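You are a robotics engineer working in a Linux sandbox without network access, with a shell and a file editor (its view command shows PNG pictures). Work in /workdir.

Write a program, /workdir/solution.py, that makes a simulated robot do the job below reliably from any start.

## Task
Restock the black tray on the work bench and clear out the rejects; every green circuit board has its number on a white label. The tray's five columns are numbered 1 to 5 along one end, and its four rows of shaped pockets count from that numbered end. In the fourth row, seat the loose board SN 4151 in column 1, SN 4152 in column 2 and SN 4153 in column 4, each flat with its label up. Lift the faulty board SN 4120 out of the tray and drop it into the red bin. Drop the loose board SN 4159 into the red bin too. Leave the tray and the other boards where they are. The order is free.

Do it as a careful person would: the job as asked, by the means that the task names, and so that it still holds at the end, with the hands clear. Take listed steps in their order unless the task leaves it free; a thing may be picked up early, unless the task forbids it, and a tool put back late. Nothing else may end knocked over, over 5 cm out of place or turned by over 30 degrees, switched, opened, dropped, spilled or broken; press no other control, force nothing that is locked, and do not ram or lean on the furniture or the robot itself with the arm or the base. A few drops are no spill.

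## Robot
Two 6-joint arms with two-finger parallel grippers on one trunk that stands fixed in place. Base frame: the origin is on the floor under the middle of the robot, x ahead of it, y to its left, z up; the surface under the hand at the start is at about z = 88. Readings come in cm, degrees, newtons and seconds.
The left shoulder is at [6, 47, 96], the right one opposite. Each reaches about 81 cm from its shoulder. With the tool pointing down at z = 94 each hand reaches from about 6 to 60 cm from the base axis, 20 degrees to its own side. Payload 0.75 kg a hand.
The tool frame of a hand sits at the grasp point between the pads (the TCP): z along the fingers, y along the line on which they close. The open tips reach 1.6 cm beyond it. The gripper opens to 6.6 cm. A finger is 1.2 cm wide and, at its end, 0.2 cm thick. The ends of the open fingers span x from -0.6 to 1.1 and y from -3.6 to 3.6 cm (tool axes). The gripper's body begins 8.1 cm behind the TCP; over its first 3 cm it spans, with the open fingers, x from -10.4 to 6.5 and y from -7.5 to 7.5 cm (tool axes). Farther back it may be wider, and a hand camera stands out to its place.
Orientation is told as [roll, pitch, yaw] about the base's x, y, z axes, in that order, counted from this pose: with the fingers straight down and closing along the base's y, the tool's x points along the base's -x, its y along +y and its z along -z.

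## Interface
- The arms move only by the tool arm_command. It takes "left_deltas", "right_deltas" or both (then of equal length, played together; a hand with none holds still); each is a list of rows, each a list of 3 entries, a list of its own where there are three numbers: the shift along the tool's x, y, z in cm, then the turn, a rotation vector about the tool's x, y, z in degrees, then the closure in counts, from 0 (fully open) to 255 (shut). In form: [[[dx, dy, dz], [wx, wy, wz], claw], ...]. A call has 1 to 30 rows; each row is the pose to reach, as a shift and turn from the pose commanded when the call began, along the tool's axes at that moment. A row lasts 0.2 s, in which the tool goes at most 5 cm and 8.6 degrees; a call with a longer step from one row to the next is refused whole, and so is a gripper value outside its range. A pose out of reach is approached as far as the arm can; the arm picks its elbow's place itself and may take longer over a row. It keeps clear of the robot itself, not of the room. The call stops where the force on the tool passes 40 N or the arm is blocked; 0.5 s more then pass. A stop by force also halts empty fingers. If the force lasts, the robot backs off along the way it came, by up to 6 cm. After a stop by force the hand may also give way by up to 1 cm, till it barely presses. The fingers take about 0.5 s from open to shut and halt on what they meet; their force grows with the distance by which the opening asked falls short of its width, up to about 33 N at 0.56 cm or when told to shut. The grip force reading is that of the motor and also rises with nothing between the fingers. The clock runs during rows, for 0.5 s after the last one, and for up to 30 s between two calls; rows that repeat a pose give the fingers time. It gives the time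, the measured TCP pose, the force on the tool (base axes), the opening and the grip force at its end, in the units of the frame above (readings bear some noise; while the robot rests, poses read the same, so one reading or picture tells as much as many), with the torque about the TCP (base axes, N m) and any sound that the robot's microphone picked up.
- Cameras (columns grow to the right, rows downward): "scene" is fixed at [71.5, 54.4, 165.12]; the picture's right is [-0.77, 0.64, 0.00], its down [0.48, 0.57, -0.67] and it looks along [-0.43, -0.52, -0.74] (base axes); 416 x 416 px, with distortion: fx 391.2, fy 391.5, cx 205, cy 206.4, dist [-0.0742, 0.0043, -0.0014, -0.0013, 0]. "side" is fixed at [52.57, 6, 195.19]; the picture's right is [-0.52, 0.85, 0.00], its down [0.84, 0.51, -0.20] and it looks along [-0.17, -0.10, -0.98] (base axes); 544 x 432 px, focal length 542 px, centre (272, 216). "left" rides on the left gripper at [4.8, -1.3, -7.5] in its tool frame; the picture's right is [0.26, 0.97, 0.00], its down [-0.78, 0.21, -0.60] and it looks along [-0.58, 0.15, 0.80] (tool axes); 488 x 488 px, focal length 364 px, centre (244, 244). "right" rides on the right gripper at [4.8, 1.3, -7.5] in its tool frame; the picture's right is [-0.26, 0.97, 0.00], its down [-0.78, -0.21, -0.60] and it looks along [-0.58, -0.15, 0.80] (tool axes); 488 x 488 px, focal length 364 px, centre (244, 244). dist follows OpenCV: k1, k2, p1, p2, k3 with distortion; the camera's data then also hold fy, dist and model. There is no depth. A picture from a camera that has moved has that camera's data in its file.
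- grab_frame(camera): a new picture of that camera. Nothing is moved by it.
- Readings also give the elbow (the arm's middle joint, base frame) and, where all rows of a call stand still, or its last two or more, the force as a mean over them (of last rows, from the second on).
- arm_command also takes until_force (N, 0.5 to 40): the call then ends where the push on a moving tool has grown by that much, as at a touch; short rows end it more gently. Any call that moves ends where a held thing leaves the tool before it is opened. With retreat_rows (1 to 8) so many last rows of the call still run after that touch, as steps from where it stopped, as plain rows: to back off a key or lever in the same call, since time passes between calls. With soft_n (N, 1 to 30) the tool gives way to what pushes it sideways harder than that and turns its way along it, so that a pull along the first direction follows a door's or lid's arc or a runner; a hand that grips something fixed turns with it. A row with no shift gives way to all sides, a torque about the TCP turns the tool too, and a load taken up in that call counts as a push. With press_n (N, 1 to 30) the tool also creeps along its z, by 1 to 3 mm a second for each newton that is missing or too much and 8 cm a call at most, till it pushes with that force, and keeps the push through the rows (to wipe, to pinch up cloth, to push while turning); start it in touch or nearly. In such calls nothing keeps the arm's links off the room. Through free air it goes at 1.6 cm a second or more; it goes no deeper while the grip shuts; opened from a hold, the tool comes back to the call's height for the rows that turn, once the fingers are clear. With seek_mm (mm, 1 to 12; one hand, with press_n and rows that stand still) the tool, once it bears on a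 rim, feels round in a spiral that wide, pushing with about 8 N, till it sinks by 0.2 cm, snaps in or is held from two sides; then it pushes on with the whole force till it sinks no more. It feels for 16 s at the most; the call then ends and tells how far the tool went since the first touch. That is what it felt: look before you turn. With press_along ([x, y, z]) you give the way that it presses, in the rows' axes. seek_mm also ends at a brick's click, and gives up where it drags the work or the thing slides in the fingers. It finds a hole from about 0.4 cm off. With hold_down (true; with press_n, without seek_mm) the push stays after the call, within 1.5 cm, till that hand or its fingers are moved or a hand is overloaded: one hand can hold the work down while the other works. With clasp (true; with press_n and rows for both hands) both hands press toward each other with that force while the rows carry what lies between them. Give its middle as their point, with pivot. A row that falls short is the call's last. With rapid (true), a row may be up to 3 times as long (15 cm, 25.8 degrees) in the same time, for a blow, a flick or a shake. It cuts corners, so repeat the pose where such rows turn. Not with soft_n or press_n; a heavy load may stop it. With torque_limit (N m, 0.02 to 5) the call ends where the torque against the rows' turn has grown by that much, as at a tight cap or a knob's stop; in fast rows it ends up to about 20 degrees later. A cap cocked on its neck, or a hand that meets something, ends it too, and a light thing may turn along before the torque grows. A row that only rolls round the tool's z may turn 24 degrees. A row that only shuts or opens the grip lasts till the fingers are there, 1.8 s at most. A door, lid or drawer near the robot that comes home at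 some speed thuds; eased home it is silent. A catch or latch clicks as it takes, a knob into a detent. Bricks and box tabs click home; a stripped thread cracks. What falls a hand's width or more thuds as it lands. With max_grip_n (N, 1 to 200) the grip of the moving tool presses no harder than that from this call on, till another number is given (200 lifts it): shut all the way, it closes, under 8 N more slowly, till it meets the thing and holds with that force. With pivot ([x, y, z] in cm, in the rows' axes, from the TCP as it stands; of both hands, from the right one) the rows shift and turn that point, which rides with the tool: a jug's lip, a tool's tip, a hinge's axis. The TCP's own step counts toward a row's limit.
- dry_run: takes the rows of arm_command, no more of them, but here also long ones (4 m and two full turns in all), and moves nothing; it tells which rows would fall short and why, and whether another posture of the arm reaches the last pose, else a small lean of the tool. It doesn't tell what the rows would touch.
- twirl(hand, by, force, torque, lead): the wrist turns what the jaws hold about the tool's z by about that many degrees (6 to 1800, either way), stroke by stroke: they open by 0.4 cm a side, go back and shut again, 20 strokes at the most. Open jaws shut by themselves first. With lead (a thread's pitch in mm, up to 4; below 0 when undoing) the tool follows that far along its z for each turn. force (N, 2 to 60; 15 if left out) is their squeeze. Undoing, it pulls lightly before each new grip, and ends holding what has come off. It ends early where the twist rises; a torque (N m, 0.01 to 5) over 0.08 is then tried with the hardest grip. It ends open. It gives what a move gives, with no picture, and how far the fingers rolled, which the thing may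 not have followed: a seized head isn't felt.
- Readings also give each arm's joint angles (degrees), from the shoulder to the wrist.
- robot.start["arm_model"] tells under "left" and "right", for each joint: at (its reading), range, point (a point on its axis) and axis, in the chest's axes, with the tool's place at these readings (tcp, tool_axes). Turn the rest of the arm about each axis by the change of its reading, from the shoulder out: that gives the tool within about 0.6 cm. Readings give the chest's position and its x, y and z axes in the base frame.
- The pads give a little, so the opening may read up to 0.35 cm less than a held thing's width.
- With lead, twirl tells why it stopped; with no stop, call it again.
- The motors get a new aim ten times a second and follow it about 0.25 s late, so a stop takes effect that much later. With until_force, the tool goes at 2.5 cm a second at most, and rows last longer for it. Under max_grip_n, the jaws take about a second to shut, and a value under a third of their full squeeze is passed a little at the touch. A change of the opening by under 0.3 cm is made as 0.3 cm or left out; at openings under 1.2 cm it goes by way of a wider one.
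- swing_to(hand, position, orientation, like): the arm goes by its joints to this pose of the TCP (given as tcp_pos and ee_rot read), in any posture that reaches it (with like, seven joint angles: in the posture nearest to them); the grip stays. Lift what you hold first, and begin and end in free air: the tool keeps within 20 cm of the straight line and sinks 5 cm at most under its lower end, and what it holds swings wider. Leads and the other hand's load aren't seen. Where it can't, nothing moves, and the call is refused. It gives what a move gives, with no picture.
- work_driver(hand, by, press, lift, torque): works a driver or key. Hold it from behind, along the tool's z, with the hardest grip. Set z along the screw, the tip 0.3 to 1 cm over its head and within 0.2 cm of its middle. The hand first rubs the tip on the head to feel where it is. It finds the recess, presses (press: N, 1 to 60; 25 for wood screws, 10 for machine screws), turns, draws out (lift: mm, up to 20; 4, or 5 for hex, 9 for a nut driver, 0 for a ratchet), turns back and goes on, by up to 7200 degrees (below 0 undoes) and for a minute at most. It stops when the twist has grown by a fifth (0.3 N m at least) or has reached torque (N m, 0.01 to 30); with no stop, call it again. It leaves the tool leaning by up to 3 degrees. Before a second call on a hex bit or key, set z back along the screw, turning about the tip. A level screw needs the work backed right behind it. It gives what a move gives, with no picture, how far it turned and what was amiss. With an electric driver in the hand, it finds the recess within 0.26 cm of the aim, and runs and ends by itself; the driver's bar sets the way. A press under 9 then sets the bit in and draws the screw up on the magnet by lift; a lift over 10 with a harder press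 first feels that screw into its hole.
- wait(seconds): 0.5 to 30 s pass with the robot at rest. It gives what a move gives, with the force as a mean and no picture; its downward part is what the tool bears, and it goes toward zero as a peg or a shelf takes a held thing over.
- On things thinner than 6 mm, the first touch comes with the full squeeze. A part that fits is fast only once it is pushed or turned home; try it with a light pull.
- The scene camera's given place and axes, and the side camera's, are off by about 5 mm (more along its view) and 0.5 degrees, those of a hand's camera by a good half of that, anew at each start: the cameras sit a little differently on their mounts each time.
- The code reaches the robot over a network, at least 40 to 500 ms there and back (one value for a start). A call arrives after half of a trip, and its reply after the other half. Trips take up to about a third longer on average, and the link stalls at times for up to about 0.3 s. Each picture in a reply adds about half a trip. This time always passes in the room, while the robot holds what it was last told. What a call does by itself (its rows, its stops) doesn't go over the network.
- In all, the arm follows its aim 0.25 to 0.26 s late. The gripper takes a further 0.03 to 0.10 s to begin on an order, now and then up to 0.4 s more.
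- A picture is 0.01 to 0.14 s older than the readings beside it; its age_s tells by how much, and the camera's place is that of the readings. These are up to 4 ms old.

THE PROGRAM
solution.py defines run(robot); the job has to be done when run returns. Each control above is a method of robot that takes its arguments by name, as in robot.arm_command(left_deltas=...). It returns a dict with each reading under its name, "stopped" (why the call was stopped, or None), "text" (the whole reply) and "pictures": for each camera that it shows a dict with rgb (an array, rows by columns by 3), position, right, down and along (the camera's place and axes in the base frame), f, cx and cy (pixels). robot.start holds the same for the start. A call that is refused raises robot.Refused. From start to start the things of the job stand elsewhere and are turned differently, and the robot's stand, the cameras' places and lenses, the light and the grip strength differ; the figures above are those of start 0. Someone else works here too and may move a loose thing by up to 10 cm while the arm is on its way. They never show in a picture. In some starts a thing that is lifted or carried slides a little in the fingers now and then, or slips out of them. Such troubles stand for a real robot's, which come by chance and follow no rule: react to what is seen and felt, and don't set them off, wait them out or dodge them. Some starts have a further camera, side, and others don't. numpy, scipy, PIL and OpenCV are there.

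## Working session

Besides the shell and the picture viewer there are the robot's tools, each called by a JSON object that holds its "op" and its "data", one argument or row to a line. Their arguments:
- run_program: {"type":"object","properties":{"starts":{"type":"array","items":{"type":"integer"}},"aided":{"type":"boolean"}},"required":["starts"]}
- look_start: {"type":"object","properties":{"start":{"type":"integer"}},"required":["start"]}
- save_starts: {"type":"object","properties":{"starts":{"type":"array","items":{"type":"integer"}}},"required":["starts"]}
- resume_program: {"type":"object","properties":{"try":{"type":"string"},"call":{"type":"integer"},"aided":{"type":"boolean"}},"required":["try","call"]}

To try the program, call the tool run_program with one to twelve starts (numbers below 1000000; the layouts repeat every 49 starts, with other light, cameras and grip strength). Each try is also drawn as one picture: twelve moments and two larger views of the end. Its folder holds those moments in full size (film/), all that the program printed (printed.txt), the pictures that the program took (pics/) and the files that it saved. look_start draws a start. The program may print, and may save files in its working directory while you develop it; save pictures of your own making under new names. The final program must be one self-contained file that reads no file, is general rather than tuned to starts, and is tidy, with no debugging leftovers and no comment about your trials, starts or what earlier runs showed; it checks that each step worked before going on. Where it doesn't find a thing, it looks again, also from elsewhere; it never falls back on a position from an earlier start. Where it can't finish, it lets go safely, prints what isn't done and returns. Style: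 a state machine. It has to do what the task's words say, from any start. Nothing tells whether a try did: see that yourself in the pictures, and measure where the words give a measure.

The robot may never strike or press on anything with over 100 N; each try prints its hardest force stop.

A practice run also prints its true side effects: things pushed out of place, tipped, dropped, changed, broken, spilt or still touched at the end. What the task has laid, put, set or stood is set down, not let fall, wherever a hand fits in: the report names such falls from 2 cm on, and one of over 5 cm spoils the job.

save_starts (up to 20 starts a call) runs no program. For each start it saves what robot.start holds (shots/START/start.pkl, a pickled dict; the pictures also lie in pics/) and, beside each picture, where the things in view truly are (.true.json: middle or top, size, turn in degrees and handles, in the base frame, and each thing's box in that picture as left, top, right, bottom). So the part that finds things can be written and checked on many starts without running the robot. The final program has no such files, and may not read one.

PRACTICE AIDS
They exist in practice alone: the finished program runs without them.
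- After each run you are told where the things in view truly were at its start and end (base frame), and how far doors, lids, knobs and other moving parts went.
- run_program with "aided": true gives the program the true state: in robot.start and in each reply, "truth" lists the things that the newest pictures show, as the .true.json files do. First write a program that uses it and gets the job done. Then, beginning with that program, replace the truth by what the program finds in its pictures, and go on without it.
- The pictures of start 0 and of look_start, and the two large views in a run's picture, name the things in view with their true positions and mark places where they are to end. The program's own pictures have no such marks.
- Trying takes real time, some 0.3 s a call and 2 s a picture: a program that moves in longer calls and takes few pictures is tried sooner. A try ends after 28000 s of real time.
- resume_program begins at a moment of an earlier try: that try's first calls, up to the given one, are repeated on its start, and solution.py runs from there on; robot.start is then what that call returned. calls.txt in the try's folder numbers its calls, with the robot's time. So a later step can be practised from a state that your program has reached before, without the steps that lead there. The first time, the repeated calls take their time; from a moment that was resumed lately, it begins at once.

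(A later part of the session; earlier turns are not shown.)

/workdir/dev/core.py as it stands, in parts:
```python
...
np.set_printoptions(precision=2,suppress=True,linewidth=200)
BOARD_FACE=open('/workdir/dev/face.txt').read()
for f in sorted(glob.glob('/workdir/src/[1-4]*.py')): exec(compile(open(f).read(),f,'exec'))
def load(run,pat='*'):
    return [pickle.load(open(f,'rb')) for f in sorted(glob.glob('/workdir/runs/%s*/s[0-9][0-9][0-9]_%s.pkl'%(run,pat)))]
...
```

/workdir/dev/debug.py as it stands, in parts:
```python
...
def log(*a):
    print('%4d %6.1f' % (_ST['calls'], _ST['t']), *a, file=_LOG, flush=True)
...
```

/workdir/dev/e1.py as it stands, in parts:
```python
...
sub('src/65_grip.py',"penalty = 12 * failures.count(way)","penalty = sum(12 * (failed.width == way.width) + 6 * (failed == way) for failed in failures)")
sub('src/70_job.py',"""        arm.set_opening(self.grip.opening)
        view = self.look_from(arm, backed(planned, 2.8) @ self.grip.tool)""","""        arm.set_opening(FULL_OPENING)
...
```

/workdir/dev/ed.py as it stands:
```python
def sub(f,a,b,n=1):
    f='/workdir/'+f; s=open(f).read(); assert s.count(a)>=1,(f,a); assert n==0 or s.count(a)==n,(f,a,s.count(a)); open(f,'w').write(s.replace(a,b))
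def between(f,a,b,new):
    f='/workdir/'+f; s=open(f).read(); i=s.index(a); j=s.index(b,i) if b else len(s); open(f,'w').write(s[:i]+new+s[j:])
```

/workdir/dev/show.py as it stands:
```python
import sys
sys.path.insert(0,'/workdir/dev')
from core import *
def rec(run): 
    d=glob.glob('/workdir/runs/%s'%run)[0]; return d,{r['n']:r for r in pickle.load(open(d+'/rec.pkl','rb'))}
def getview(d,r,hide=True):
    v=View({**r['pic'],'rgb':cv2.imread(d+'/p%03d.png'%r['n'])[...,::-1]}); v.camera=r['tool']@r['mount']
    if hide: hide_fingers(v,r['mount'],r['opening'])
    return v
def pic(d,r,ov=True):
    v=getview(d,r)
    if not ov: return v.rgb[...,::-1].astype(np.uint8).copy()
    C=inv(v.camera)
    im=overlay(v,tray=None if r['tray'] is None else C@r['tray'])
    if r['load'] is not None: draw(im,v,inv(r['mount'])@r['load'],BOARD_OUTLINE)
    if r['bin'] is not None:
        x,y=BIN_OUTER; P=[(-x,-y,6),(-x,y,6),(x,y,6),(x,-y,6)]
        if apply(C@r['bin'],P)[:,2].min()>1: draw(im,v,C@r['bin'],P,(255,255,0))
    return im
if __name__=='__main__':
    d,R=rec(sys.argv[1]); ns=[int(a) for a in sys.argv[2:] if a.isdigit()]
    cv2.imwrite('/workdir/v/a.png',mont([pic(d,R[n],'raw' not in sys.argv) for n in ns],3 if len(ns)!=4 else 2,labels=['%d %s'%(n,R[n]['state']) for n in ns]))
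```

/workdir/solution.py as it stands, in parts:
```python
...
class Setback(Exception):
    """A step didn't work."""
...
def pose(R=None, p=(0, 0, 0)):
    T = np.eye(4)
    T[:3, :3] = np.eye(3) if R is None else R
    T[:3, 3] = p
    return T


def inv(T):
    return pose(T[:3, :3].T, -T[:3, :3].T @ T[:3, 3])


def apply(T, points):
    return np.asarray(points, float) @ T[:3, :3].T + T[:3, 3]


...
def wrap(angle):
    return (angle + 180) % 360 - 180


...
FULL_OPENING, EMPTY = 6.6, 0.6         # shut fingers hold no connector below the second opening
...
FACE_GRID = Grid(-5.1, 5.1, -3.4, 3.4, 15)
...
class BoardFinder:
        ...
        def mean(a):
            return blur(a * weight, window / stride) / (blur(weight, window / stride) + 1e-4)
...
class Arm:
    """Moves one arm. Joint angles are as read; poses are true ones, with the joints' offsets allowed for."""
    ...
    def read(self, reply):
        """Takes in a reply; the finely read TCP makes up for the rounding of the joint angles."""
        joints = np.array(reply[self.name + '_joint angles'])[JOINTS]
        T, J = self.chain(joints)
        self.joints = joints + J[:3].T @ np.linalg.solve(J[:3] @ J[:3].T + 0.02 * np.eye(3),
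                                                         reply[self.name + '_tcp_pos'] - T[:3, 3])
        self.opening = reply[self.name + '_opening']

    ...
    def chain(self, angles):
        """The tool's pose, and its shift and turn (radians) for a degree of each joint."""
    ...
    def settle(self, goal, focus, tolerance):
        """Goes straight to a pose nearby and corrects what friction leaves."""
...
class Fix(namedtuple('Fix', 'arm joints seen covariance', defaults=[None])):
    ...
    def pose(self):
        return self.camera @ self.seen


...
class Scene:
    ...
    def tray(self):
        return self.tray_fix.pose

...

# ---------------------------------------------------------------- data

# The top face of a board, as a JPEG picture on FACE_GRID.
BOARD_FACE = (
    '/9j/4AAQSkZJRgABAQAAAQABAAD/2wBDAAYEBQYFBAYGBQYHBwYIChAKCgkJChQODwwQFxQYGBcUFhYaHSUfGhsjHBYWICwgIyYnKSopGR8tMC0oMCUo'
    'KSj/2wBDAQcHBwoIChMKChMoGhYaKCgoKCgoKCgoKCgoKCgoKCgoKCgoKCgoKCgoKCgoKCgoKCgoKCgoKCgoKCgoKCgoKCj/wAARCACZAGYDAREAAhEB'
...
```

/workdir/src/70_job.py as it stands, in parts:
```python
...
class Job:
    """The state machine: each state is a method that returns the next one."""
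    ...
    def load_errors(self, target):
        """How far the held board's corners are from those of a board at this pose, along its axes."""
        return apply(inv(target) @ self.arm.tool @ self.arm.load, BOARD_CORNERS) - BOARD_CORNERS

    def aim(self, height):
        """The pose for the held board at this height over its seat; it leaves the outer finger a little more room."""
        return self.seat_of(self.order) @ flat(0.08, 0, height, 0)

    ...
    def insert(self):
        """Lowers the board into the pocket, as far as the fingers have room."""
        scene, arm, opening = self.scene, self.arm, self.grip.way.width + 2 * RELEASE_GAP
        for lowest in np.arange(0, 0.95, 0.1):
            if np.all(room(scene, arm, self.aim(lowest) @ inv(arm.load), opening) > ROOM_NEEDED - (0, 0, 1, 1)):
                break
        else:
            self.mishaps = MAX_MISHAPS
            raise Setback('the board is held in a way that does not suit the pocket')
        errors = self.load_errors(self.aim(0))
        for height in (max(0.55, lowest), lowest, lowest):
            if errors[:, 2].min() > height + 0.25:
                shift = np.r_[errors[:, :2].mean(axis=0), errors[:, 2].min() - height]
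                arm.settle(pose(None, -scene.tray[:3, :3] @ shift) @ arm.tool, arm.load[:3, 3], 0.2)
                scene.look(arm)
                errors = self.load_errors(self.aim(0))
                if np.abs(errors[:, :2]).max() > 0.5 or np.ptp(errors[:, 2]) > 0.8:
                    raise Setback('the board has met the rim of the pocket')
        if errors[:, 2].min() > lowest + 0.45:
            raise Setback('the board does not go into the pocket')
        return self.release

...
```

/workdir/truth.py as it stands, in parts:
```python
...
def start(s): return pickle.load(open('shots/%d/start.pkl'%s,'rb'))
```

```bash
cd /workdir && python3 dev/show.py 011_start27 34 35 && cp v/a.png v/b.png && python3 dev/show.py 011_start37 50 51 52 && python3 - <<'E'
import cv2,numpy as np
a=cv2.imread('/workdir/v/a.png');b=cv2.imread('/workdir/v/b.png')
w=max(a.shape[1],b.shape[1]); f=lambda i:np.pad(i,((0,0),(0,w-i.shape[1]),(0,0)))
cv2.imwrite('/workdir/v/a.png',np.vstack([f(b),f(a)]))
E
awk '$1>=145 && $1<=175' runs/011_start37/log.txt | cut -c1-200; awk '$1>=200 && $1<=211' runs/011_start35/log.txt | cut -c1-200
```

```text
 145  297.5   p49 r tcp[ 33.2  -10.13  96.72] op1.60 tray d[-0.03  0.   -0.  ] 0.05 sd[0.02 0.02 0.06] tip@board[-0.04  0.01  0.11] r-90[ 0.5 -0.4 -0.2] 
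 145  297.5     errors h3.20 mean [ 0.01  0.17 -0.13] max [0.01 0.18 0.18] zmin -0.18
 146  299.6       play n4 [ 0.    0.    2.59 -0.25 -2.81  0.  ] err [-0.15 -0.01  0.51 -0.32 -0.48 -0.1 ] s0 [-0.2   0.25  0.3   0.2  -0.2  -0.2 ] xyz [ 0.14 -0.19 -0.25]
 147  301.0       play n2 [ 0.    0.   -0.5   0.64  0.38  0.  ] err [-0.05  0.03  0.44 -0.06 -0.06 -0.  ] s0 [-0.05  0.27 -0.21  0.12  0.2  -0.1 ] xyz [-0.06 -0.18 -0.25]
 148  302.5       play n2 [ 0.    0.   -0.41  0.    0.   -0.4 ] err [ 0.04  0.02  0.26  0.02 -0.1  -0.  ] s0 [-0.    0.24 -0.3   0.2   0.2  -0.1 ] xyz [-0.08 -0.04 -0.15]
 149  303.7       play n1 [ 0.    0.   -0.23  0.    0.    0.35] err [-0.06  0.    0.05  0.17  0.01 -0.25] s0 [-0.05  0.21 -0.3   0.18  0.2  -0.2 ] xyz [-0.02 -0.01 -0.02]
 150  303.7   p50 r tcp[ 33.19 -10.31  95.29] op1.60 tray d[ 0.01 -0.02 -0.04] 0.14 sd[0.02 0.02 0.05] tip@board[-0.04  0.01  0.13] r-90[1.  0.1 0. ] 
 150  303.7     errors h1.75 mean [-0.    0.05 -0.04] max [0.03 0.07 0.08] zmin -0.08
 150  303.7 INSERT 4152
 150  303.7     errors h0.00 mean [-0.    0.05  1.71] max [0.03 0.07 1.74] zmin 1.67
 151  305.8       play n4 [ 0.    0.    2.24  0.   -2.83  0.19] err [ 0.01 -0.   -0.46 -0.1   0.02  0.11] s0 [ 0.01  0.21 -0.3   0.01  0.19  0.2 ] xyz [0.15 0.16 0.24]
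 152  307.2       play n2 [ 0.    0.    0.44  0.    0.   -0.29] err [ 0.04  0.    0.22 -0.08 -0.36  0.09] s0 [ 0.    0.22  0.3   0.1  -0.2   0.09] xyz [ 0.01  0.02 -0.11]
 153  307.2   p51 r tcp[ 33.18 -10.36  94.05] op1.60 tray d[-0.02 -0.   -0.03] 0.13 sd[0.02 0.03 0.04] tip@board[-0.05 -0.03  0.09] r-90[ 2.2 -5.3 -0.1] 
 153  307.2     errors h0.00 mean [0.04 0.1  0.69] max [0.05 0.12 1.17] zmin 0.29
 153  307.2 SETBACK insert the board has met the rim of the pocket
 153  307.2 RECOVER 4152
 153  307.2 LIFT 4152
 154  309.8       play n6 [-0.   -0.9  -2.52 -0.    3.42  0.  ] err [-0.01  0.85  0.47  0.09 -0.28 -0.  ] s0 [-0.04  0.22  0.08  0.19  0.16 -0.2 ] xyz [-0.09 -0.09 -0.91]
 155  309.8   p52 r tcp[ 33.09 -10.44  95.14] op1.60 tray d[ 0.    0.01 -0.  ] 0.07 sd[0.02 0.02 0.04] tip@board[-0.05 -0.02  0.09] r-90[ 2.1 -5.4 -0. ] 
 155  309.8 CARRY_TO_POCKET 4152
 156  312.5       play n7 [ 0.   -1.45 -7.23 -0.    8.68  0.02] err [-0.01 -0.1   0.12 -0.   -0.07 -0.02] s0 [-0.03 -0.9  -0.3   0.08  0.2  -0.18] xyz [-0.01 -0.03  0.02]
 157  315.1       play n8 [-17.99  -4.12   4.91  16.82 -12.97 -20.91] err [-0.25 -0.04 -0.29  0.37  0.46 -0.19] s0 [-0.01 -0.8  -0.3   0.05  0.2   0.11] xyz [ 0.02 -0.08  0.21]
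 158  315.1   p53 r tcp[ 41.75 -14.82 102.14] op1.60 tray d[ 0.09 -0.04  0.02] 0.33 sd[0.03 0.03 0.08] tip@board[-0.05 -0.02  0.11] r-90[ 2.2 -4.9 -0.1] 
 159  318.3       play n9 [ 18.77   7.96 -10.12 -18.44  18.57  21.7 ] err [ 0.02 -0.3  -0.32 -0.07 -0.08  0.2 ] s0 [ 0.05 -0.86  0.3  -0.17 -0.2  -0.01] xyz [0.08 0.09 0.39]
 160  318.3   p54 r tcp[ 33.31 -10.21 100.32] op1.60 tip@board[-0.03  0.03  0.34] r-90[ 0.3 -2.3  0. ] 
 160  318.3 LINE_UP 4152
 161  320.8       play n6 [-0.11 -1.52  8.54  0.13 -9.58 -0.03] err [-0.06  0.61 -0.49  0.09  0.12  0.13] s0 [ 0.18  0.9   0.02 -0.13  0.2  -0.  ] xyz [ 0.11  0.13 -0.24]
 162  320.8   p55 r tcp[ 33.38 -10.19  96.81] op1.60 tray d[-0.08  0.07 -0.04] 0.17 sd[0.03 0.03 0.09] tip@board[-0.03  0.02  0.32] r-90[ 0.2 -2.2  0. ] 
 162  320.8     errors h3.20 mean [ 0.18  0.05 -0.21] max [0.19 0.06 0.24] zmin -0.24
 163  322.8       play n4 [ 0.    0.    2.38  0.29 -2.47  0.  ] err [-0.05 -0.09 -0.21  0.13  0.04 -0.1 ] s0 [-0.14 -0.9   0.3   0.11 -0.2  -0.2 ] xyz [0.04 0.07 0.17]
 164  324.1       play n1 [ 0.    0.    0.36  0.   -0.28  0.  ] err [-0.02 -0.05  0.27 -0.01 -0.22 -0.  ] s0 [-0.09 -0.81  0.3   0.07 -0.2  -0.1 ] xyz [-0.01 -0.05 -0.1 ]
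 165  325.3       play n1 [ 0.    0.    0.    0.    0.   -0.25] err [-0.   -0.04  0.06 -0.   -0.01  0.25] s0 [-0.07 -0.76  0.03  0.07  0.02 -0.1 ] xyz [-0.01 -0.02 -0.  ]
 166  326.6       play n1 [ 0.    0.    0.    0.    0.   -0.36] err [-0.01 -0.02  0.02 -0.01  0.02 -0.04] s0 [-0.07 -0.72 -0.03  0.08  0.03 -0.2 ] xyz [ 0.   -0.02  0.01]
 167  327.8       play n1 [ 0.   0.   0.   0.  -0.2  0. ] err [ 0.01 -0.03  0.01  0.   -0.13 -0.3 ] s0 [-0.06 -0.7  -0.05  0.08  0.01 -0.16] xyz [0.02 0.03 0.02]
 168  329.1       play n1 [0.   0.   0.   0.   0.   0.66] err [-0.   -0.03 -0.01 -0.    0.01 -0.26] s0 [-0.06 -0.67 -0.06  0.08 -0.07  0.14] xyz [0.   0.   0.03]
 169  329.1   p56 r tcp[ 33.23 -10.26  95.53] op1.60 tray d[ 0.01 -0.01 -0.04] 0.31 sd[0.02 0.02 0.07] tip@board[-0.03  0.02  0.32] r-90[ 0.1 -2.3  0. ] 
 169  329.1     errors h1.75 mean [0.02 0.05 0.01] max [0.03 0.06 0.08] zmin -0.02
 169  329.1 INSERT 4152
 169  329.1     errors h0.00 mean [0.02 0.05 1.76] max [0.03 0.06 1.83] zmin 1.73
 170  331.1       play n4 [ 0.    0.    2.33  0.   -2.81  0.  ] err [-0.03 -0.09 -0.16  0.09  0.28  0.1 ] s0 [-0.06 -0.64 -0.06  0.08 -0.08  0.2 ] xyz [-0.01 -0.01  0.16]
 171  331.1   p57 r tcp[ 33.16 -10.35  94.49] op1.60 tray d[-0.01 -0.01 -0.02] 0.14 sd[0.02 0.02 0.06] tip@board[-0.03  0.02  0.32] r-90[ 0.2 -2.1  0. ] 
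 171  331.1     errors h0.00 mean [-0.03 -0.02  0.78] max [0.04 0.03 0.87] zmin 0.72
 172  333.0       play n3 [ 0.    0.    1.45  0.   -1.97  0.  ] err [-0.01 -0.07  0.28 -0.   -0.32 -0.  ] s0 [-0.03 -0.54  0.3  -0.01 -0.2   0.1 ] xyz [-0.   -0.02 -0.09]
 173  333.0   p58 r tcp[ 33.15 -10.38  93.66] op1.60 tray d[-0.   -0.01  0.01] 0.04 sd[0.02 0.03 0.05] tip@board[-0.03  0.    0.29] r-90[-0.1 -1.7 -0.2] 
 173  333.0     errors h0.00 mean [-0.02 -0.01 -0.01] max [0.02 0.01 0.09] zmin -0.09
 173  333.0 RELEASE 4152
 175  338.0       play n6 [-0.   -0.93 -2.47  0.01  3.4  -0.03] err [ 0.   -0.28  0.84 -0.   -0.72  0.03] s0 [-0.02 -0.47  0.02 -0.    0.12  0.1 ] xyz [-0.08 -0.1  -0.2 ]
 200  429.5       play n1 [0.   0.   0.   0.   0.26 0.  ] err [-0.    0.03 -0.02 -0.   -0.19 -0.  ] s0 [-0.13  0.61 -0.13 -0.    0.2  -0.2 ] xyz [ 0.06  0.05 -0.02]
 201  430.7       play n1 [0.   0.   0.   0.   0.21 0.  ] err [-0.    0.04  0.02 -0.    0.28 -0.2 ] s0 [-0.13  0.58 -0.12 -0.    0.2  -0.2 ] xyz [-0.08 -0.08 -0.02]
 202  432.0       play n1 [ 0.    0.    0.    0.   -0.31  0.  ] err [ 0.    0.08 -0.03  0.    0.31 -0.  ] s0 [-0.12  0.54 -0.14 -0.   -0.08  0.  ] xyz [-0.07 -0.06 -0.02]
 203  433.2       play n1 [ 0.    0.    0.    0.   -0.29  0.  ] err [ 0.01 -0.   -0.04 -0.09 -0.14 -0.  ] s0 [-0.12  0.46 -0.12 -0.   -0.2   0.  ] xyz [0.07 0.03 0.02]
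 204  434.4       play n1 [0.   0.   0.   0.26 0.   0.63] err [-0.03 -0.    0.04 -0.08 -0.27  0.07] s0 [-0.13  0.47 -0.07  0.09 -0.06  0.  ] xyz [ 0.08  0.02 -0.02]
 205  435.6       play n1 [ 0.    0.    0.    0.    0.41 -0.5 ] err [ 0.05 -0.03 -0.01  0.13 -0.19  0.  ] s0 [-0.1   0.47 -0.11  0.2   0.2   0.13] xyz [0.01 0.1  0.02]
 206  435.6   p61 r tcp[ 28.93 -25.17  95.3 ] op1.59 tray d[-0.    0.01  0.01] 0.04 sd[0.02 0.02 0.07] tip@board[-0.04  0.04 -0.07] r-90[ 1.1 -0.7 -0.1] 
 206  435.6     errors h1.75 mean [ 0.04  0.11 -0.1 ] max [0.05 0.11 0.33] zmin -0.33
 206  435.6 INSERT 4151
 206  435.6     errors h0.00 mean [0.04 0.11 1.65] max [0.05 0.11 1.93] zmin 1.42
 207  437.5       play n3 [0.   1.42 0.   0.   0.   0.34] err [-0.04  0.06 -0.03  0.08  0.09  0.06] s0 [-0.15  0.5  -0.1   0.07  0.2  -0.2 ] xyz [-0.02 -0.01 -0.02]
 208  437.5   p62 r tcp[ 28.89 -25.2   94.5 ] op1.59 tip@board[-0.04  0.06 -0.03] r-90[ 1.5 -0.8  0.1] 
 208  437.5     errors h0.00 mean [-0.03 -0.    0.73] max [0.04 0.03 1.13] zmin 0.40
 209  439.1       play n2 [0.   0.63 0.   0.   0.   0.  ] err [ 0.07  0.01  0.02 -0.12 -0.01  0.1 ] s0 [-0.11  0.84 -0.07 -0.01  0.11  0.14] xyz [-0.01 -0.01 -0.02]
 210  439.1   p63 r tcp[ 28.87 -25.22  94.13] op1.59 tip@board[-0.05  0.06 -0.  ] r-90[ 1.7 -0.8  0.1] 
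 210  439.1     errors h0.00 mean [-0.06 -0.05  0.32] max [0.07 0.07 0.76] zmin -0.07
 210  439.1 SETBACK insert the board has met the rim of the pocket
 210  439.1 RECOVER 4151
 210  439.1 LIFT 4151
 211  441.6       play n6 [ 0.   -1.4  -2.41 -0.01  3.81  0.04] err [ 0.01 -0.28  0.47  0.02 -0.18  0.06] s0 [-0.18  0.89 -0.1   0.11  0.12  0.04] xyz [-0.14 -0.12 -0.07]
```

View /workdir/v/a.png

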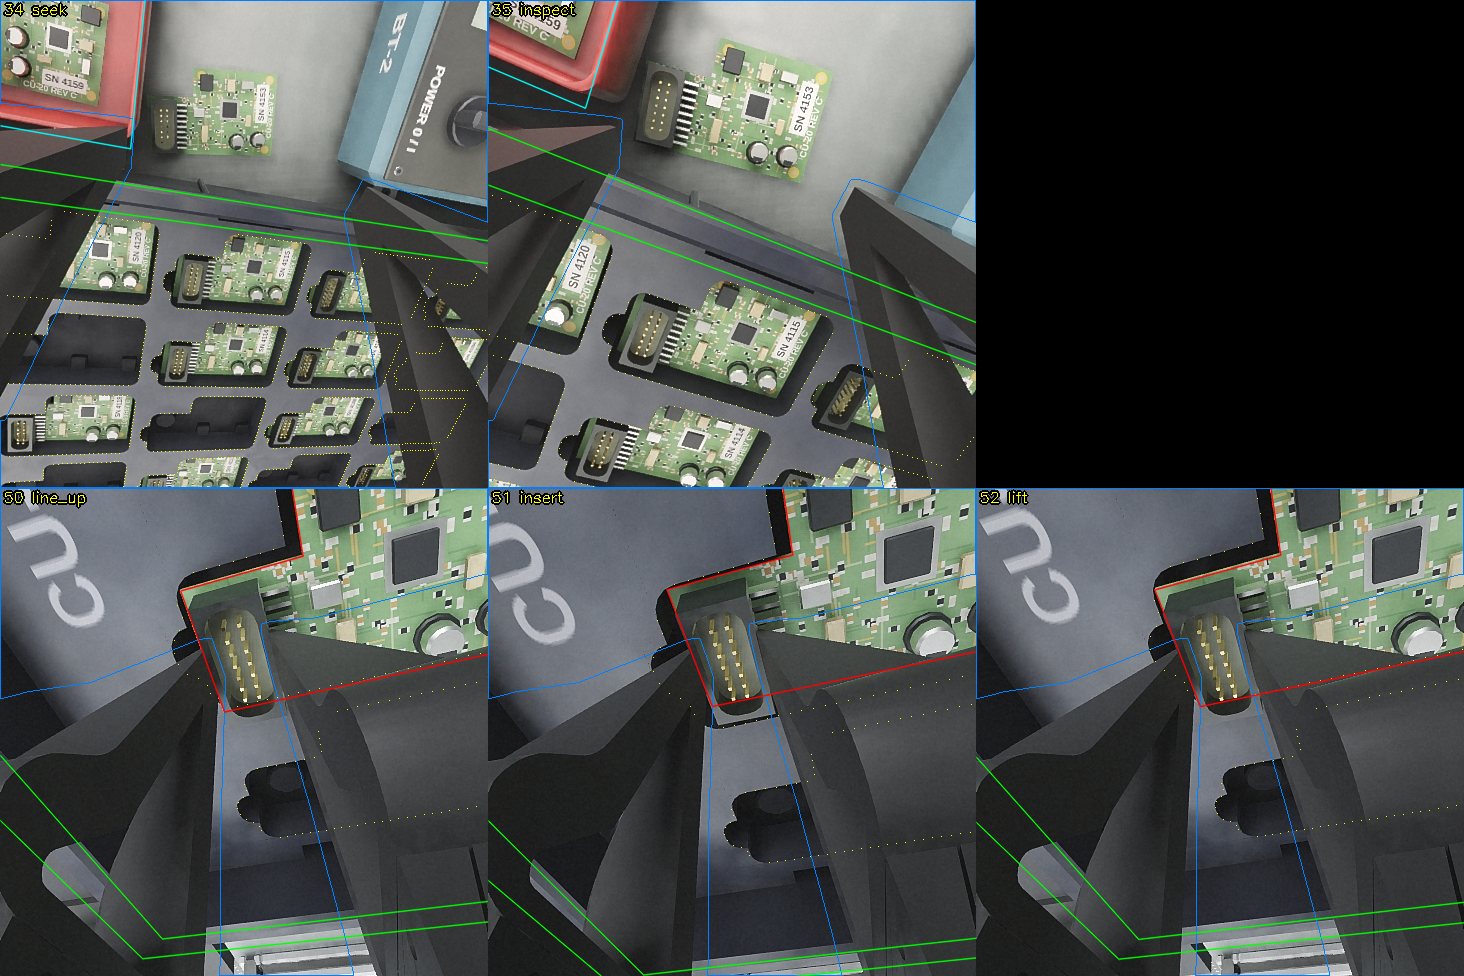

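```bash
cd /workdir && cat > dev/e3.py <<'E'
from ed import *
sub('src/70_job.py',"""        errors = self.load_errors(self.aim(0))
        for height in (max(0.55, lowest), lowest, lowest):
            if errors[:, 2].min() > height + 0.25:
                shift = np.r_[errors[:, :2].mean(axis=0), errors[:, 2].min() - height]
                arm.settle(pose(None, -scene.tray[:3, :3] @ shift) @ arm.tool, arm.load[:3, 3], 0.2)
""","""        errors, R = self.load_errors(self.aim(0)), (self.aim(0) @ inv(arm.load))[:3, :3]
        for height in (max(0.55, lowest), lowest, lowest):
            if errors[:, 2].min() > height + 0.25:
                arm.settle(pose(R, self.aim(height)[:3, 3] - R @ arm.load[:3, 3]), arm.load[:3, 3], 0.2)
""")
E
cd dev && python3 e3.py && cd .. && cat > dev/drop.py <<'E'

# ================= emulated drops (development only) =================
_DROP = {'rng': None, 'count': {}, 'job': None}
_cmd = Arm.command
def _cmd2(self, rows):
    job = _DROP['job']
    if self.load is not None and _ST['state'] in ('carry_to_pocket', 'carry_to_bin') and _DROP['count'].get(job.order.number, 0) < DROPS:
        origin = self.chain(self.joints + self.slack)[0]
        for k in range(1, len(rows) - 2):
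            speed = np.linalg.norm((origin[:3, :3] @ np.subtract(rows[k][0], rows[k - 1][0]))[:2])
            if _DROP['rng'].random() < HAZARD * (0.15 + min(speed, 1)):
                _DROP['count'][job.order.number] = _DROP['count'].get(job.order.number, 0) + 1
                claw = round(255 * (1 - (self.opening + 0.5) / FULL_OPENING))
                self.read(self.robot.arm_command(**{self.name + '_deltas': rows[:k] + [[r[0], r[1], claw] for r in rows[k:k + 3]]}))
                self.read(self.robot.arm_command(**{self.name + '_deltas': [[[0, 0, 0], [0, 0, 0], 255]] * 4}))
                self.slack = np.zeros(6)
                log('DROPPED', job.order.number, apply(self.tool, self.load[:3, 3]))
                raise Setback('(drop)')
    _cmd(self, rows)
Arm.command = _cmd2
_init = Job.__init__
def _init2(self, robot):
    _init(self, robot); _DROP['job'] = self
    _DROP['rng'] = np.random.default_rng(int(abs(sum(robot.start['left_tcp_pos']) * 1000)) + SALT)
Job.__init__ = _init2
MAX_SETBACKS = 40
E
cat > build.py <<'E'
import glob,sys,textwrap
parts=[open(f).read().strip('\n') for f in sorted(glob.glob('/workdir/src/*.py'))]
face=open('/workdir/dev/face.txt').read().replace('\n','')
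data="# ---------------------------------------------------------------- data\n\n# The top face of a board, as a JPEG picture on FACE_GRID.\nBOARD_FACE = (\n"+'\n'.join("    '%s'"%l for l in textwrap.wrap(face,116))+")\n"
s='\n\n\n'.join(parts)+'\n\n\n'+data
if 'dev' in sys.argv: s+=open('/workdir/dev/debug.py').read()
for a in sys.argv[1:]:
    if a.endswith('.py'): s+=open('/workdir/dev/'+a).read()
    if '=' in a: s+='\n'+a+'\n'
open('/workdir/solution.py','w').write(s)
compile(s,'solution.py','exec'); print(len(s.splitlines()),'lines')
E
python3 build.py dev drop.py DROPS=2 HAZARD=0.16 SALT=1 "LOOKOUTS=LOOKOUTS[:3]"
```

```text
1923 lines
```

{"op": "run_program", "data": {
  "starts": [0,2,6,15,23,36,27,33,9,12,14,31],
  "aided": true
}}

```text
start 0: the program ran to its end; ended at 1188 s after 554 calls; force stops 0; side effects: none; picture: runs/012_start0/film.png
truly, at the start (base frame, cm): circuit board middle [47.9, -28.1, 88.7], turned 88.0 degrees; bench tray pocket D1 top [32.6, -15.1, 91.1], turned 90.0 degrees; circuit board middle [40.4, -39.2, 88.7], turned 119.0 degrees; bench tray pocket D2 top [32.6, -7.8, 91.2], turned 90.0 degrees; circuit board middle [42.0, 25.6, 88.7], turned 90.0 degrees; bench tray pocket D4 top [32.6, 6.9, 91.3], turned 90.0 degrees; circuit board middle [32.6, 14.3, 92.0], turned 90.0 degrees; rework bin middle [29.5, 30.6, 91.0], turned -90.0 degrees; circuit board middle [42.0, 34.6, 88.7], turned 90.0 degrees; circuit board middle [32.6, -0.4, 91.9], turned 89.0 degrees; circuit board middle [43.9, -7.8, 91.9], turned 90.0 degrees; circuit board middle [43.8, 14.2, 92.0], turned 90.0 degrees; circuit board middle [43.8, 6.9, 92.0], turned 90.0 degrees; bench tray middle [50.0, -0.4, 91.9], turned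 90.0 degrees; tester power switch middle [54.7, 26.0, 96.6], turned to 0.0 degrees (shut 0.0, open 90.0); circuit board middle [55.0, 14.2, 92.0], turned 90.0 degrees
truly, at the end (base frame, cm): circuit board middle [32.6, -15.1, 91.8], turned 90.0 degrees; bench tray pocket D1 top [32.5, -15.2, 91.1], turned 90.0 degrees; circuit board middle [32.7, -7.8, 91.9], turned 89.0 degrees; bench tray pocket D2 top [32.6, -7.8, 91.2], turned 90.0 degrees; circuit board middle [32.7, 6.9, 92.0], turned 90.0 degrees; bench tray pocket D4 top [32.6, 6.9, 91.3], turned 90.0 degrees; circuit board middle [28.9, 28.6, 90.1], turned 83.0 degrees; rework bin middle [29.5, 30.6, 91.0], turned -90.0 degrees; circuit board middle [30.8, 30.4, 89.1], turned -2.0 degrees; white near button middle [29.4, -53.0, 90.4], slid to -0.0 (shut 0.0, open 0.4); drive switch middle [39.5, -53.5, 90.9], turned to 0.0 degrees (shut 0.0, open 90.0); black far button middle [29.4, -58.0, 90.4], slid to -0.0 (shut 0.0, open 0.4); green start button middle [54.5, 44.0, 96.1], slid to -0.0 (shut 0.0, open 0.4); clamp switch middle [39.5, -61.0, 90.9], turned to 0.0 degrees (shut 0.0, open 90.0); tester power switch middle [54.7, 26.0, 96.6], turned to 0.0 degrees (shut 0.0, open 90.0); red stop button middle [30.5, -69.5, 91.8], slid to 0.0 (shut 0.0, open 0.7)
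truly, parts that move: tester power switch turns from 0 (shut) to 90 (open) degrees: 0 at the start, 0 to 0 on the way, 0 at the end; green start button slides from 0 (shut) to 4 (open) mm: -0 at the start, -0 to -0 on the way, -0 at the end; white near button slides from 0 (shut) to 4 (open) mm: -0 at the start, -0 to -0 on the way, -0 at the end; drive switch turns from 0 (shut) to 90 (open) degrees: 0 at the start, 0 to 0 on the way, 0 at the end; black far button slides from 0 (shut) to 4 (open) mm: -0 at the start, -0 to -0 on the way, -0 at the end; clamp switch turns from 0 (shut) to 90 (open) degrees: 0 at the start, 0 to 0 on the way, 0 at the end; red stop button slides from 0 (shut) to 7 (open) mm: 0 at the start, 0 to 0 on the way, 0 at the end
Setback in carry_to_bin: (drop)
Setback in carry_to_bin: (drop)
Setback in take: the board has moved
Setback in carry_to_pocket: (drop)
Setback in carry_to_pocket: (drop)
Setback in take: a finger has met something
Setback in carry_to_bin: (drop)
Setback in carry_to_bin: (drop)
Setback in carry_to_pocket: (drop)
Setback in carry_to_pocket: (drop)
The job is done.
pics 161 calls 554 sim 1187 real 1519

start 2: the program ran to its end; ended at 1245 s after 476 calls; force stops 0; side effects: low board c2 tipped; low board c2 was dropped, not set down; picture: runs/012_start2/film.png
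truly, at the start (base frame, cm): circuit board middle [48.3, -38.3, 88.7], turned 59.0 degrees; bench tray pocket D1 top [35.6, -16.7, 91.1], turned 90.0 degrees; circuit board middle [35.7, -37.4, 88.7], turned -85.0 degrees; bench tray pocket D2 top [35.6, -9.4, 91.1], turned 90.0 degrees; circuit board middle [45.0, 24.0, 88.7], turned 90.0 degrees; bench tray pocket D4 top [35.6, 5.3, 91.1], turned 90.0 degrees; circuit board middle [35.6, 12.7, 91.8], turned 90.0 degrees; rework bin middle [32.5, 29.0, 91.0], turned -90.0 degrees; circuit board middle [45.0, 33.0, 88.7], turned 90.0 degrees; circuit board middle [35.6, -2.0, 91.8], turned 90.0 degrees; circuit board middle [46.8, -9.4, 91.8], turned 90.0 degrees; circuit board middle [46.8, 12.7, 91.8], turned 90.0 degrees; circuit board middle [46.8, 5.4, 91.8], turned 90.0 degrees; circuit board middle [58.0, -16.7, 91.8], turned 89.0 degrees; bench tray middle [53.0, -2.0, 91.7], turned 90.0 degrees; circuit board middle [58.0, -2.0, 91.8], turned 90.0 degrees
truly, at the end (base frame, cm): circuit board middle [35.5, -16.7, 91.8], turned 90.0 degrees; bench tray pocket D1 top [35.5, -16.7, 91.1], turned 90.0 degrees; circuit board middle [33.8, -29.8, 88.5], turned 141.0 degrees; bench tray pocket D2 top [35.5, -9.4, 91.1], turned 90.0 degrees; circuit board middle [45.0, 24.0, 88.7], turned 90.0 degrees; bench tray pocket D4 top [35.5, 5.3, 91.1], turned 90.0 degrees; circuit board middle [32.4, 30.3, 89.1], turned 179.0 degrees; rework bin middle [32.4, 29.0, 91.0], turned -90.0 degrees; circuit board middle [44.3, 26.8, 89.2], turned 127.0 degrees; white near button middle [29.4, -48.0, 90.4], slid to -0.0 (shut 0.0, open 0.4); drive switch middle [39.5, -48.5, 90.9], turned to 0.0 degrees (shut 0.0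, open 90.0); black far button middle [29.4, -53.0, 90.4], slid to -0.0 (shut 0.0, open 0.4); clamp switch middle [39.5, -56.0, 90.9], turned to 0.0 degrees (shut 0.0, open 90.0); green start button middle [54.5, 49.0, 96.1], slid to -0.0 (shut 0.0, open 0.4); tester power switch middle [54.7, 31.0, 96.6], turned to 0.0 degrees (shut 0.0, open 90.0); red stop button middle [30.5, -64.5, 91.8], slid to 0.0 (shut 0.0, open 0.7)
truly, parts that move: green start button slides from 0 (shut) to 4 (open) mm: -0 at the start, -0 to -0 on the way, -0 at the end; tester power switch turns from 0 (shut) to 90 (open) degrees: 0 at the start, 0 to 0 on the way, 0 at the end; white near button slides from 0 (shut) to 4 (open) mm: -0 at the start, -0 to -0 on the way, -0 at the end; drive switch turns from 0 (shut) to 90 (open) degrees: 0 at the start, 0 to 0 on the way, 0 at the end; black far button slides from 0 (shut) to 4 (open) mm: -0 at the start, -0 to -0 on the way, -0 at the end; clamp switch turns from 0 (shut) to 90 (open) degrees: 0 at the start, 0 to 0 on the way, 0 at the end; red stop button slides from 0 (shut) to 7 (open) mm: 0 at the start, 0 to 0 on the way, 0 at the end; test probes slides from 0 (shut) to 3 (open) mm: -0 at the start, -0 to -0 on the way, -0 at the end
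Setback in carry_to_bin: (drop)
Setback in carry_to_bin: (drop)
Setback in take: the board has moved
Setback in carry_to_pocket: (drop)
Setback in carry_to_pocket: (drop)
Setback in carry_to_pocket: (drop)
Setback in carry_to_bin: (drop)
Not done: SN 4152 into row 4, column 2; SN 4153 into row 4, column 4; SN 4159 into the bin
pics 139 calls 476 sim 1245 real 2219

start 6: the program ran to its end; ended at 1312 s after 685 calls; force stops 0; side effects: none; picture: runs/012_start6/film.png
truly, at the start (base frame, cm): circuit board middle [52.2, -28.3, 88.7], turned -93.0 degrees; bench tray pocket D1 top [51.2, -16.7, 91.1], turned 90.0 degrees; circuit board middle [62.2, -38.3, 88.7], turned 98.0 degrees; bench tray pocket D2 top [51.2, -9.4, 91.1], turned 90.0 degrees; circuit board middle [60.6, 24.0, 88.7], turned 90.0 degrees; bench tray pocket D4 top [51.2, 5.3, 91.1], turned 90.0 degrees; circuit board middle [51.2, 12.7, 91.8], turned 90.0 degrees; rework bin middle [44.3, 30.0, 91.0], turned 111.0 degrees; circuit board middle [60.6, 33.0, 88.7], turned 90.0 degrees; red stop button middle [45.5, -64.5, 91.8], slid to 0.0 (shut 0.0, open 0.7); black far button middle [44.4, -53.0, 90.4], slid to -0.0 (shut 0.0, open 0.4); white near button middle [44.4, -48.0, 90.4], slid to -0.0 (shut 0.0, open 0.4); circuit board middle [51.2, -2.0, 91.8], turned 90.0 degrees; clamp switch middle [54.5, -56.0, 90.9], turned to 0.0 degrees (shut 0.0, open 90.0); circuit board middle [62.4, 12.7, 91.8], turned 90.0 degrees; circuit board middle [62.4, 5.3, 91.8], turned 90.0 degrees
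truly, at the end (base frame, cm): circuit board middle [51.2, -16.7, 91.8], turned 90.0 degrees; bench tray pocket D1 top [51.1, -16.8, 91.1], turned 90.0 degrees; circuit board middle [51.1, -9.4, 91.8], turned 89.0 degrees; bench tray pocket D2 top [51.1, -9.4, 91.1], turned 90.0 degrees; circuit board middle [51.2, 5.3, 91.8], turned 91.0 degrees; bench tray pocket D4 top [51.1, 5.3, 91.1], turned 90.0 degrees; circuit board middle [44.8, 29.0, 90.3], turned 21.0 degrees; rework bin middle [44.3, 30.0, 91.0], turned 111.0 degrees; circuit board middle [44.6, 28.7, 89.1], turned 22.0 degrees; white near button middle [44.4, -48.0, 90.4], slid to -0.0 (shut 0.0, open 0.4); black far button middle [44.4, -53.0, 90.4], slid to -0.0 (shut 0.0, open 0.4); drive switch middle [54.5, -48.5, 90.9], turned to 0.0 degrees (shut 0.0, open 90.0); red stop button middle [45.5, -64.5, 91.8], slid to 0.0 (shut 0.0, open 0.7); clamp switch middle [54.5, -56.0, 90.9], turned to 0.0 degrees (shut 0.0, open 90.0); green start button middle [69.5, 49.0, 96.1], slid to -0.0 (shut 0.0, open 0.4); tester power switch middle [69.7, 31.0, 96.6], turned to 0.0 degrees (shut 0.0, open 90.0)
truly, parts that move: red stop button slides from 0 (shut) to 7 (open) mm: 0 at the start, 0 to 0 on the way, 0 at the end; black far button slides from 0 (shut) to 4 (open) mm: -0 at the start, -0 to -0 on the way, -0 at the end; white near button slides from 0 (shut) to 4 (open) mm: -0 at the start, -0 to -0 on the way, -0 at the end; clamp switch turns from 0 (shut) to 90 (open) degrees: 0 at the start, 0 to 0 on the way, 0 at the end; drive switch turns from 0 (shut) to 90 (open) degrees: 0 at the start, 0 to 0 on the way, 0 at the end; green start button slides from 0 (shut) to 4 (open) mm: -0 at the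 start, -0 to -0 on the way, -0 at the end; tester power switch turns from 0 (shut) to 90 (open) degrees: 0 at the start, 0 to 0 on the way, 0 at the end; red air valve turns from 0 (shut) to 90 (open) degrees: 0 at the start, 0 to 0 on the way, 0 at the end
Setback in carry_to_bin: (drop)
Setback in carry_to_bin: (drop)
Setback in carry_to_pocket: (drop)
Setback in carry_to_pocket: (drop)
Setback in carry_to_pocket: (drop)
Setback in carry_to_pocket: (drop)
Setback in carry_to_pocket: (drop)
Setback in carry_to_pocket: (drop)
Setback in carry_to_bin: (drop)
Setback in carry_to_bin: (drop)
Setback in take: a finger has met something
The job is done.
pics 191 calls 685 sim 1312 real 1771

start 15: the program ran to its end; ended at 1293 s after 531 calls; force stops 0; side effects: low board c3 tipped; low board c3 was dropped, not set down; picture: runs/012_start15/film.png
truly, at the start (base frame, cm): circuit board middle [46.5, -38.1, 88.7], turned 16.0 degrees; bench tray pocket D1 top [32.6, -18.9, 91.1], turned 90.0 degrees; circuit board middle [28.2, -39.4, 88.7], turned -165.0 degrees; bench tray pocket D2 top [32.6, -11.6, 91.1], turned 90.0 degrees; circuit board middle [42.0, 21.8, 88.7], turned 90.0 degrees; bench tray pocket D4 top [32.6, 3.1, 91.1], turned 90.0 degrees; circuit board middle [32.6, 10.5, 91.8], turned 90.0 degrees; rework bin middle [29.5, 26.8, 91.0], turned -90.0 degrees; circuit board middle [42.0, 30.8, 88.7], turned 90.0 degrees; circuit board middle [32.6, -4.2, 91.8], turned 90.0 degrees; circuit board middle [43.8, -11.6, 91.8], turned 90.0 degrees; circuit board middle [43.8, 10.5, 91.8], turned 90.0 degrees; circuit board middle [43.8, 3.2, 91.8], turned 90.0 degrees; bench tray middle [50.0, -4.2, 91.7], turned 90.0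 degrees; circuit board middle [55.0, -4.2, 91.8], turned 90.0 degrees; circuit board middle [55.0, 10.5, 91.8], turned 90.0 degrees
truly, at the end (base frame, cm): circuit board middle [32.6, -18.8, 91.8], turned 90.0 degrees; bench tray pocket D1 top [32.5, -18.9, 91.1], turned 90.0 degrees; circuit board middle [32.4, -11.6, 91.8], turned 89.0 degrees; bench tray pocket D2 top [32.5, -11.6, 91.1], turned 90.0 degrees; circuit board middle [41.2, 23.5, 88.5], turned -23.0 degrees; bench tray pocket D4 top [32.5, 3.1, 91.1], turned 90.0 degrees; circuit board middle [29.1, 27.7, 90.4], turned 178.0 degrees; rework bin middle [29.1, 26.7, 91.0], turned -92.0 degrees; circuit board middle [28.3, 24.7, 88.9], turned -160.0 degrees; white near button middle [29.4, -53.0, 90.4], slid to -0.0 (shut 0.0, open 0.4); drive switch middle [39.5, -53.5, 90.9], turned to 0.0 degrees (shut 0.0, open 90.0); black far button middle [29.4, -58.0, 90.4], slid to -0.0 (shut 0.0, open 0.4); green start button middle [54.5, 44.0, 96.1], slid to -0.0 (shut 0.0, open 0.4); clamp switch middle [39.5, -61.0, 90.9], turned to 0.0 degrees (shut 0.0, open 90.0); tester power switch middle [54.7, 26.0, 96.6], turned to 0.0 degrees (shut 0.0, open 90.0); red stop button middle [30.5, -69.5, 91.8], slid to 0.0 (shut 0.0, open 0.7)
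truly, parts that move: green start button slides from 0 (shut) to 4 (open) mm: -0 at the start, -0 to -0 on the way, -0 at the end; tester power switch turns from 0 (shut) to 90 (open) degrees: 0 at the start, 0 to 0 on the way, 0 at the end; white near button slides from 0 (shut) to 4 (open) mm: -0 at the start, -0 to -0 on the way, -0 at the end; drive switch turns from 0 (shut) to 90 (open) degrees: 0 at the start, 0 to 0 on the way, 0 at the end; black far button slides from 0 (shut) to 4 (open) mm: -0 at the start, -0 to -0 on the way, -0 at the end; clamp switch turns from 0 (shut) to 90 (open) degrees: 0 at the start, 0 to 0 on the way, 0 at the end; red stop button slides from 0 (shut) to 7 (open) mm: 0 at the start, 0 to 0 on the way, 0 at the end
Setback in carry_to_bin: the left arm was stopped: stopped in row 7 (left hand): the held thing left the tool; the commanded pose is now the measured one
Setback in carry_to_bin: the left arm was stopped: stopped in row 10 (left hand): the held thing left the tool; the commanded pose is now the measured one
Setback in carry_to_bin: (drop)
Setback in carry_to_pocket: (drop)
Setback in carry_to_bin: (drop)
Setback in carry_to_bin: (drop)
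Setback in take: the board has moved
Setback in carry_to_pocket: (drop)
Setback in carry_to_pocket: (drop)
Not done: SN 4153 into row 4, column 4; SN 4159 into the bin
pics 150 calls 531 sim 1293 real 1836

start 23: the program ran to its end; ended at 1204 s after 580 calls; force stops 0; side effects: low board c3 tipped; low board c3 was dropped, not set down; picture: runs/012_start23/film.png
truly, at the start (base frame, cm): circuit board middle [51.0, -27.8, 88.7], turned 88.0 degrees; bench tray pocket D1 top [37.6, -14.7, 91.1], turned 90.0 degrees; circuit board middle [33.0, -32.2, 88.7], turned 88.0 degrees; bench tray pocket D2 top [37.6, -7.4, 91.2], turned 90.0 degrees; circuit board middle [47.0, 26.0, 88.7], turned 90.0 degrees; bench tray pocket D4 top [37.6, 7.3, 91.3], turned 90.0 degrees; circuit board middle [37.6, 14.6, 92.0], turned 90.0 degrees; rework bin middle [35.0, 37.7, 91.0], turned -89.0 degrees; circuit board middle [47.0, 35.0, 88.7], turned 90.0 degrees; circuit board middle [37.6, 0.0, 91.9], turned 90.0 degrees; circuit board middle [48.8, 14.6, 92.0], turned 90.0 degrees; circuit board middle [48.9, -7.4, 91.9], turned 90.0 degrees; circuit board middle [48.8, 7.3, 92.0], turned 90.0 degrees; tester power switch middle [59.7, 26.0, 96.6], turned to 0.0 degrees (shut 0.0, open 90.0); circuit board middle [60.0, 14.6, 92.0], turned 90.0 degrees; bench tray middle [55.0, -0.1, 91.9], turned 90.0 degrees
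truly, at the end (base frame, cm): circuit board middle [37.6, -14.8, 91.8], turned 90.0 degrees; bench tray pocket D1 top [37.6, -14.7, 91.1], turned 90.0 degrees; circuit board middle [37.6, -7.4, 91.9], turned 90.0 degrees; bench tray pocket D2 top [37.6, -7.4, 91.2], turned 90.0 degrees; circuit board middle [49.0, 27.8, 88.5], turned -22.0 degrees; bench tray pocket D4 top [37.6, 7.3, 91.3], turned 90.0 degrees; circuit board middle [34.9, 38.9, 89.1], turned -179.0 degrees; rework bin middle [35.0, 37.7, 91.0], turned -89.0 degrees; circuit board middle [34.0, 35.5, 91.7], turned -53.0 degrees; white near button middle [34.4, -53.0, 90.4], slid to -0.0 (shut 0.0, open 0.4); black far button middle [34.4, -58.0, 90.4], slid to -0.0 (shut 0.0, open 0.4); drive switch middle [44.5, -53.5, 90.9], turned to 0.0 degrees (shut 0.0, open 90.0); clamp switch middle [44.5, -61.0, 90.9], turned to 0.0 degrees (shut 0.0, open 90.0); green start button middle [59.5, 44.0, 96.1], slid to -0.0 (shut 0.0, open 0.4); red stop button middle [35.5, -69.5, 91.8], slid to 0.0 (shut 0.0, open 0.7); tester power switch middle [59.7, 26.0, 96.6], turned to 0.0 degrees (shut 0.0, open 90.0)
truly, parts that move: tester power switch turns from 0 (shut) to 90 (open) degrees: 0 at the start, 0 to 0 on the way, 0 at the end; green start button slides from 0 (shut) to 4 (open) mm: -0 at the start, -0 to -0 on the way, -0 at the end; white near button slides from 0 (shut) to 4 (open) mm: -0 at the start, -0 to -0 on the way, -0 at the end; black far button slides from 0 (shut) to 4 (open) mm: -0 at the start, -0 to -0 on the way, -0 at the end; drive switch turns from 0 (shut) to 90 (open) degrees: 0 at the start, 0 to 0 on the way, 0 at the end; clamp switch turns from 0 (shut) to 90 (open)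 degrees: 0 at the start, 0 to 0 on the way, 0 at the end; red stop button slides from 0 (shut) to 7 (open) mm: 0 at the start, 0 to 0 on the way, 0 at the end; test probes slides from 0 (shut) to 3 (open) mm: -0 at the start, -0 to -0 on the way, -0 at the end
Setback in carry_to_bin: (drop)
Setback in take: the board has moved
Setback in carry_to_pocket: (drop)
Setback in carry_to_pocket: (drop)
Setback in carry_to_bin: (drop)
Setback in carry_to_bin: (drop)
Setback in carry_to_pocket: (drop)
Setback in carry_to_pocket: (drop)
Setback in carry_to_pocket: (drop)
Setback in carry_to_pocket: (drop)
Setback in carry_to_bin: (drop)
Not done: SN 4153 into row 4, column 4
pics 172 calls 580 sim 1204 real 2010

start 36: the program ran to its end; ended at 1230 s after 504 calls; force stops 0; side effects: none; picture: runs/012_start36/film.png
truly, at the start (base frame, cm): circuit board middle [43.0, -21.6, 88.7], turned 90.0 degrees; bench tray pocket D1 top [32.6, -10.3, 91.1], turned 90.0 degrees; circuit board middle [30.9, -34.2, 88.7], turned -61.0 degrees; bench tray pocket D2 top [32.6, -3.0, 91.2], turned 90.0 degrees; circuit board middle [42.0, 30.4, 88.7], turned 90.0 degrees; bench tray pocket D4 top [32.6, 11.7, 91.3], turned 90.0 degrees; circuit board middle [32.6, 19.1, 92.0], turned 90.0 degrees; rework bin middle [30.0, 38.6, 91.0], turned 90.0 degrees; circuit board middle [42.0, 39.4, 88.7], turned 90.0 degrees; circuit board middle [32.6, 4.4, 91.9], turned 90.0 degrees; circuit board middle [43.9, -3.0, 91.9], turned 90.0 degrees; circuit board middle [43.8, 19.1, 92.0], turned 90.0 degrees; circuit board middle [43.8, 11.7, 92.0], turned 90.0 degrees; bench tray middle [50.0, 4.4, 91.9], turned 90.0 degrees; tester power switch middle [54.7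, 31.0, 96.6], turned to 0.0 degrees (shut 0.0, open 90.0); circuit board middle [55.0, -10.3, 91.8], turned 89.0 degrees
truly, at the end (base frame, cm): circuit board middle [32.7, -10.3, 91.8], turned 90.0 degrees; bench tray pocket D1 top [32.6, -10.3, 91.1], turned 90.0 degrees; circuit board middle [32.7, -3.0, 91.9], turned 90.0 degrees; bench tray pocket D2 top [32.6, -3.0, 91.2], turned 90.0 degrees; circuit board middle [41.9, 30.7, 88.7], turned 91.0 degrees; bench tray pocket D4 top [32.6, 11.7, 91.3], turned 90.0 degrees; circuit board middle [35.0, 26.2, 90.9], turned -95.0 degrees; rework bin middle [29.9, 38.6, 91.0], turned 89.0 degrees; circuit board middle [40.4, 31.3, 89.9], turned -175.0 degrees; white near button middle [29.4, -48.0, 90.4], slid to -0.0 (shut 0.0, open 0.4); drive switch middle [39.5, -48.5, 90.9], turned to 0.0 degrees (shut 0.0, open 90.0); black far button middle [29.4, -53.0, 90.4], slid to -0.0 (shut 0.0, open 0.4); clamp switch middle [39.5, -56.0, 90.9], turned to 0.0 degrees (shut 0.0, open 90.0); green start button middle [54.5, 49.0, 96.1], slid to -0.0 (shut 0.0, open 0.4); tester power switch middle [54.7, 31.0, 96.6], turned to 0.0 degrees (shut 0.0, open 90.0); circuit board middle [43.8, 19.1, 92.0], turned 90.0 degrees
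truly, parts that move: tester power switch turns from 0 (shut) to 90 (open) degrees: 0 at the start, 0 to 0 on the way, 0 at the end; green start button slides from 0 (shut) to 4 (open) mm: -0 at the start, -0 to -0 on the way, -0 at the end; white near button slides from 0 (shut) to 4 (open) mm: -0 at the start, -0 to -0 on the way, -0 at the end; drive switch turns from 0 (shut) to 90 (open) degrees: 0 at the start, 0 to 0 on the way, 0 at the end; black far button slides from 0 (shut) to 4 (open) mm: -0 at the start, -0 to -0 on the way, -0 at the end; clamp switch turns from 0 (shut) to 90 (open) degrees: 0 at the start, 0 to 0 on the way, 0 at the end; red stop button slides from 0 (shut) to 7 (open) mm: 0 at the start, 0 to 0 on the way, 0 at the end
Setback in carry_to_bin: (drop)
Setback in take: something is in the left hand's way
Setback in approach: the board is no longer where it was
Setback in approach: the board is no longer where it was
Setback in approach: the board is no longer where it was
Setback in approach: the board is no longer where it was
Setback in approach: the board is no longer where it was
Setback in approach: the board is no longer where it was
Setback in approach: the board is no longer where it was
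Setback in approach: the board is no longer where it was
Setback in carry_to_pocket: (drop)
Setback in carry_to_pocket: (drop)
Setback in carry_to_pocket: (drop)
Setback in carry_to_pocket: (drop)
Setback in take: a finger has met something
Setback in carry_to_bin: (drop)
Not done: SN 4153 into row 4, column 4; SN 4159 into the bin; SN 4120 into the bin
pics 153 calls 504 sim 1230 real 2046

start 27: the program ran to its end; ended at 1385 s after 539 calls; force stops 0; side effects: low board c2 tipped; low board c2 was dropped, not set down; picture: runs/012_start27/film.png
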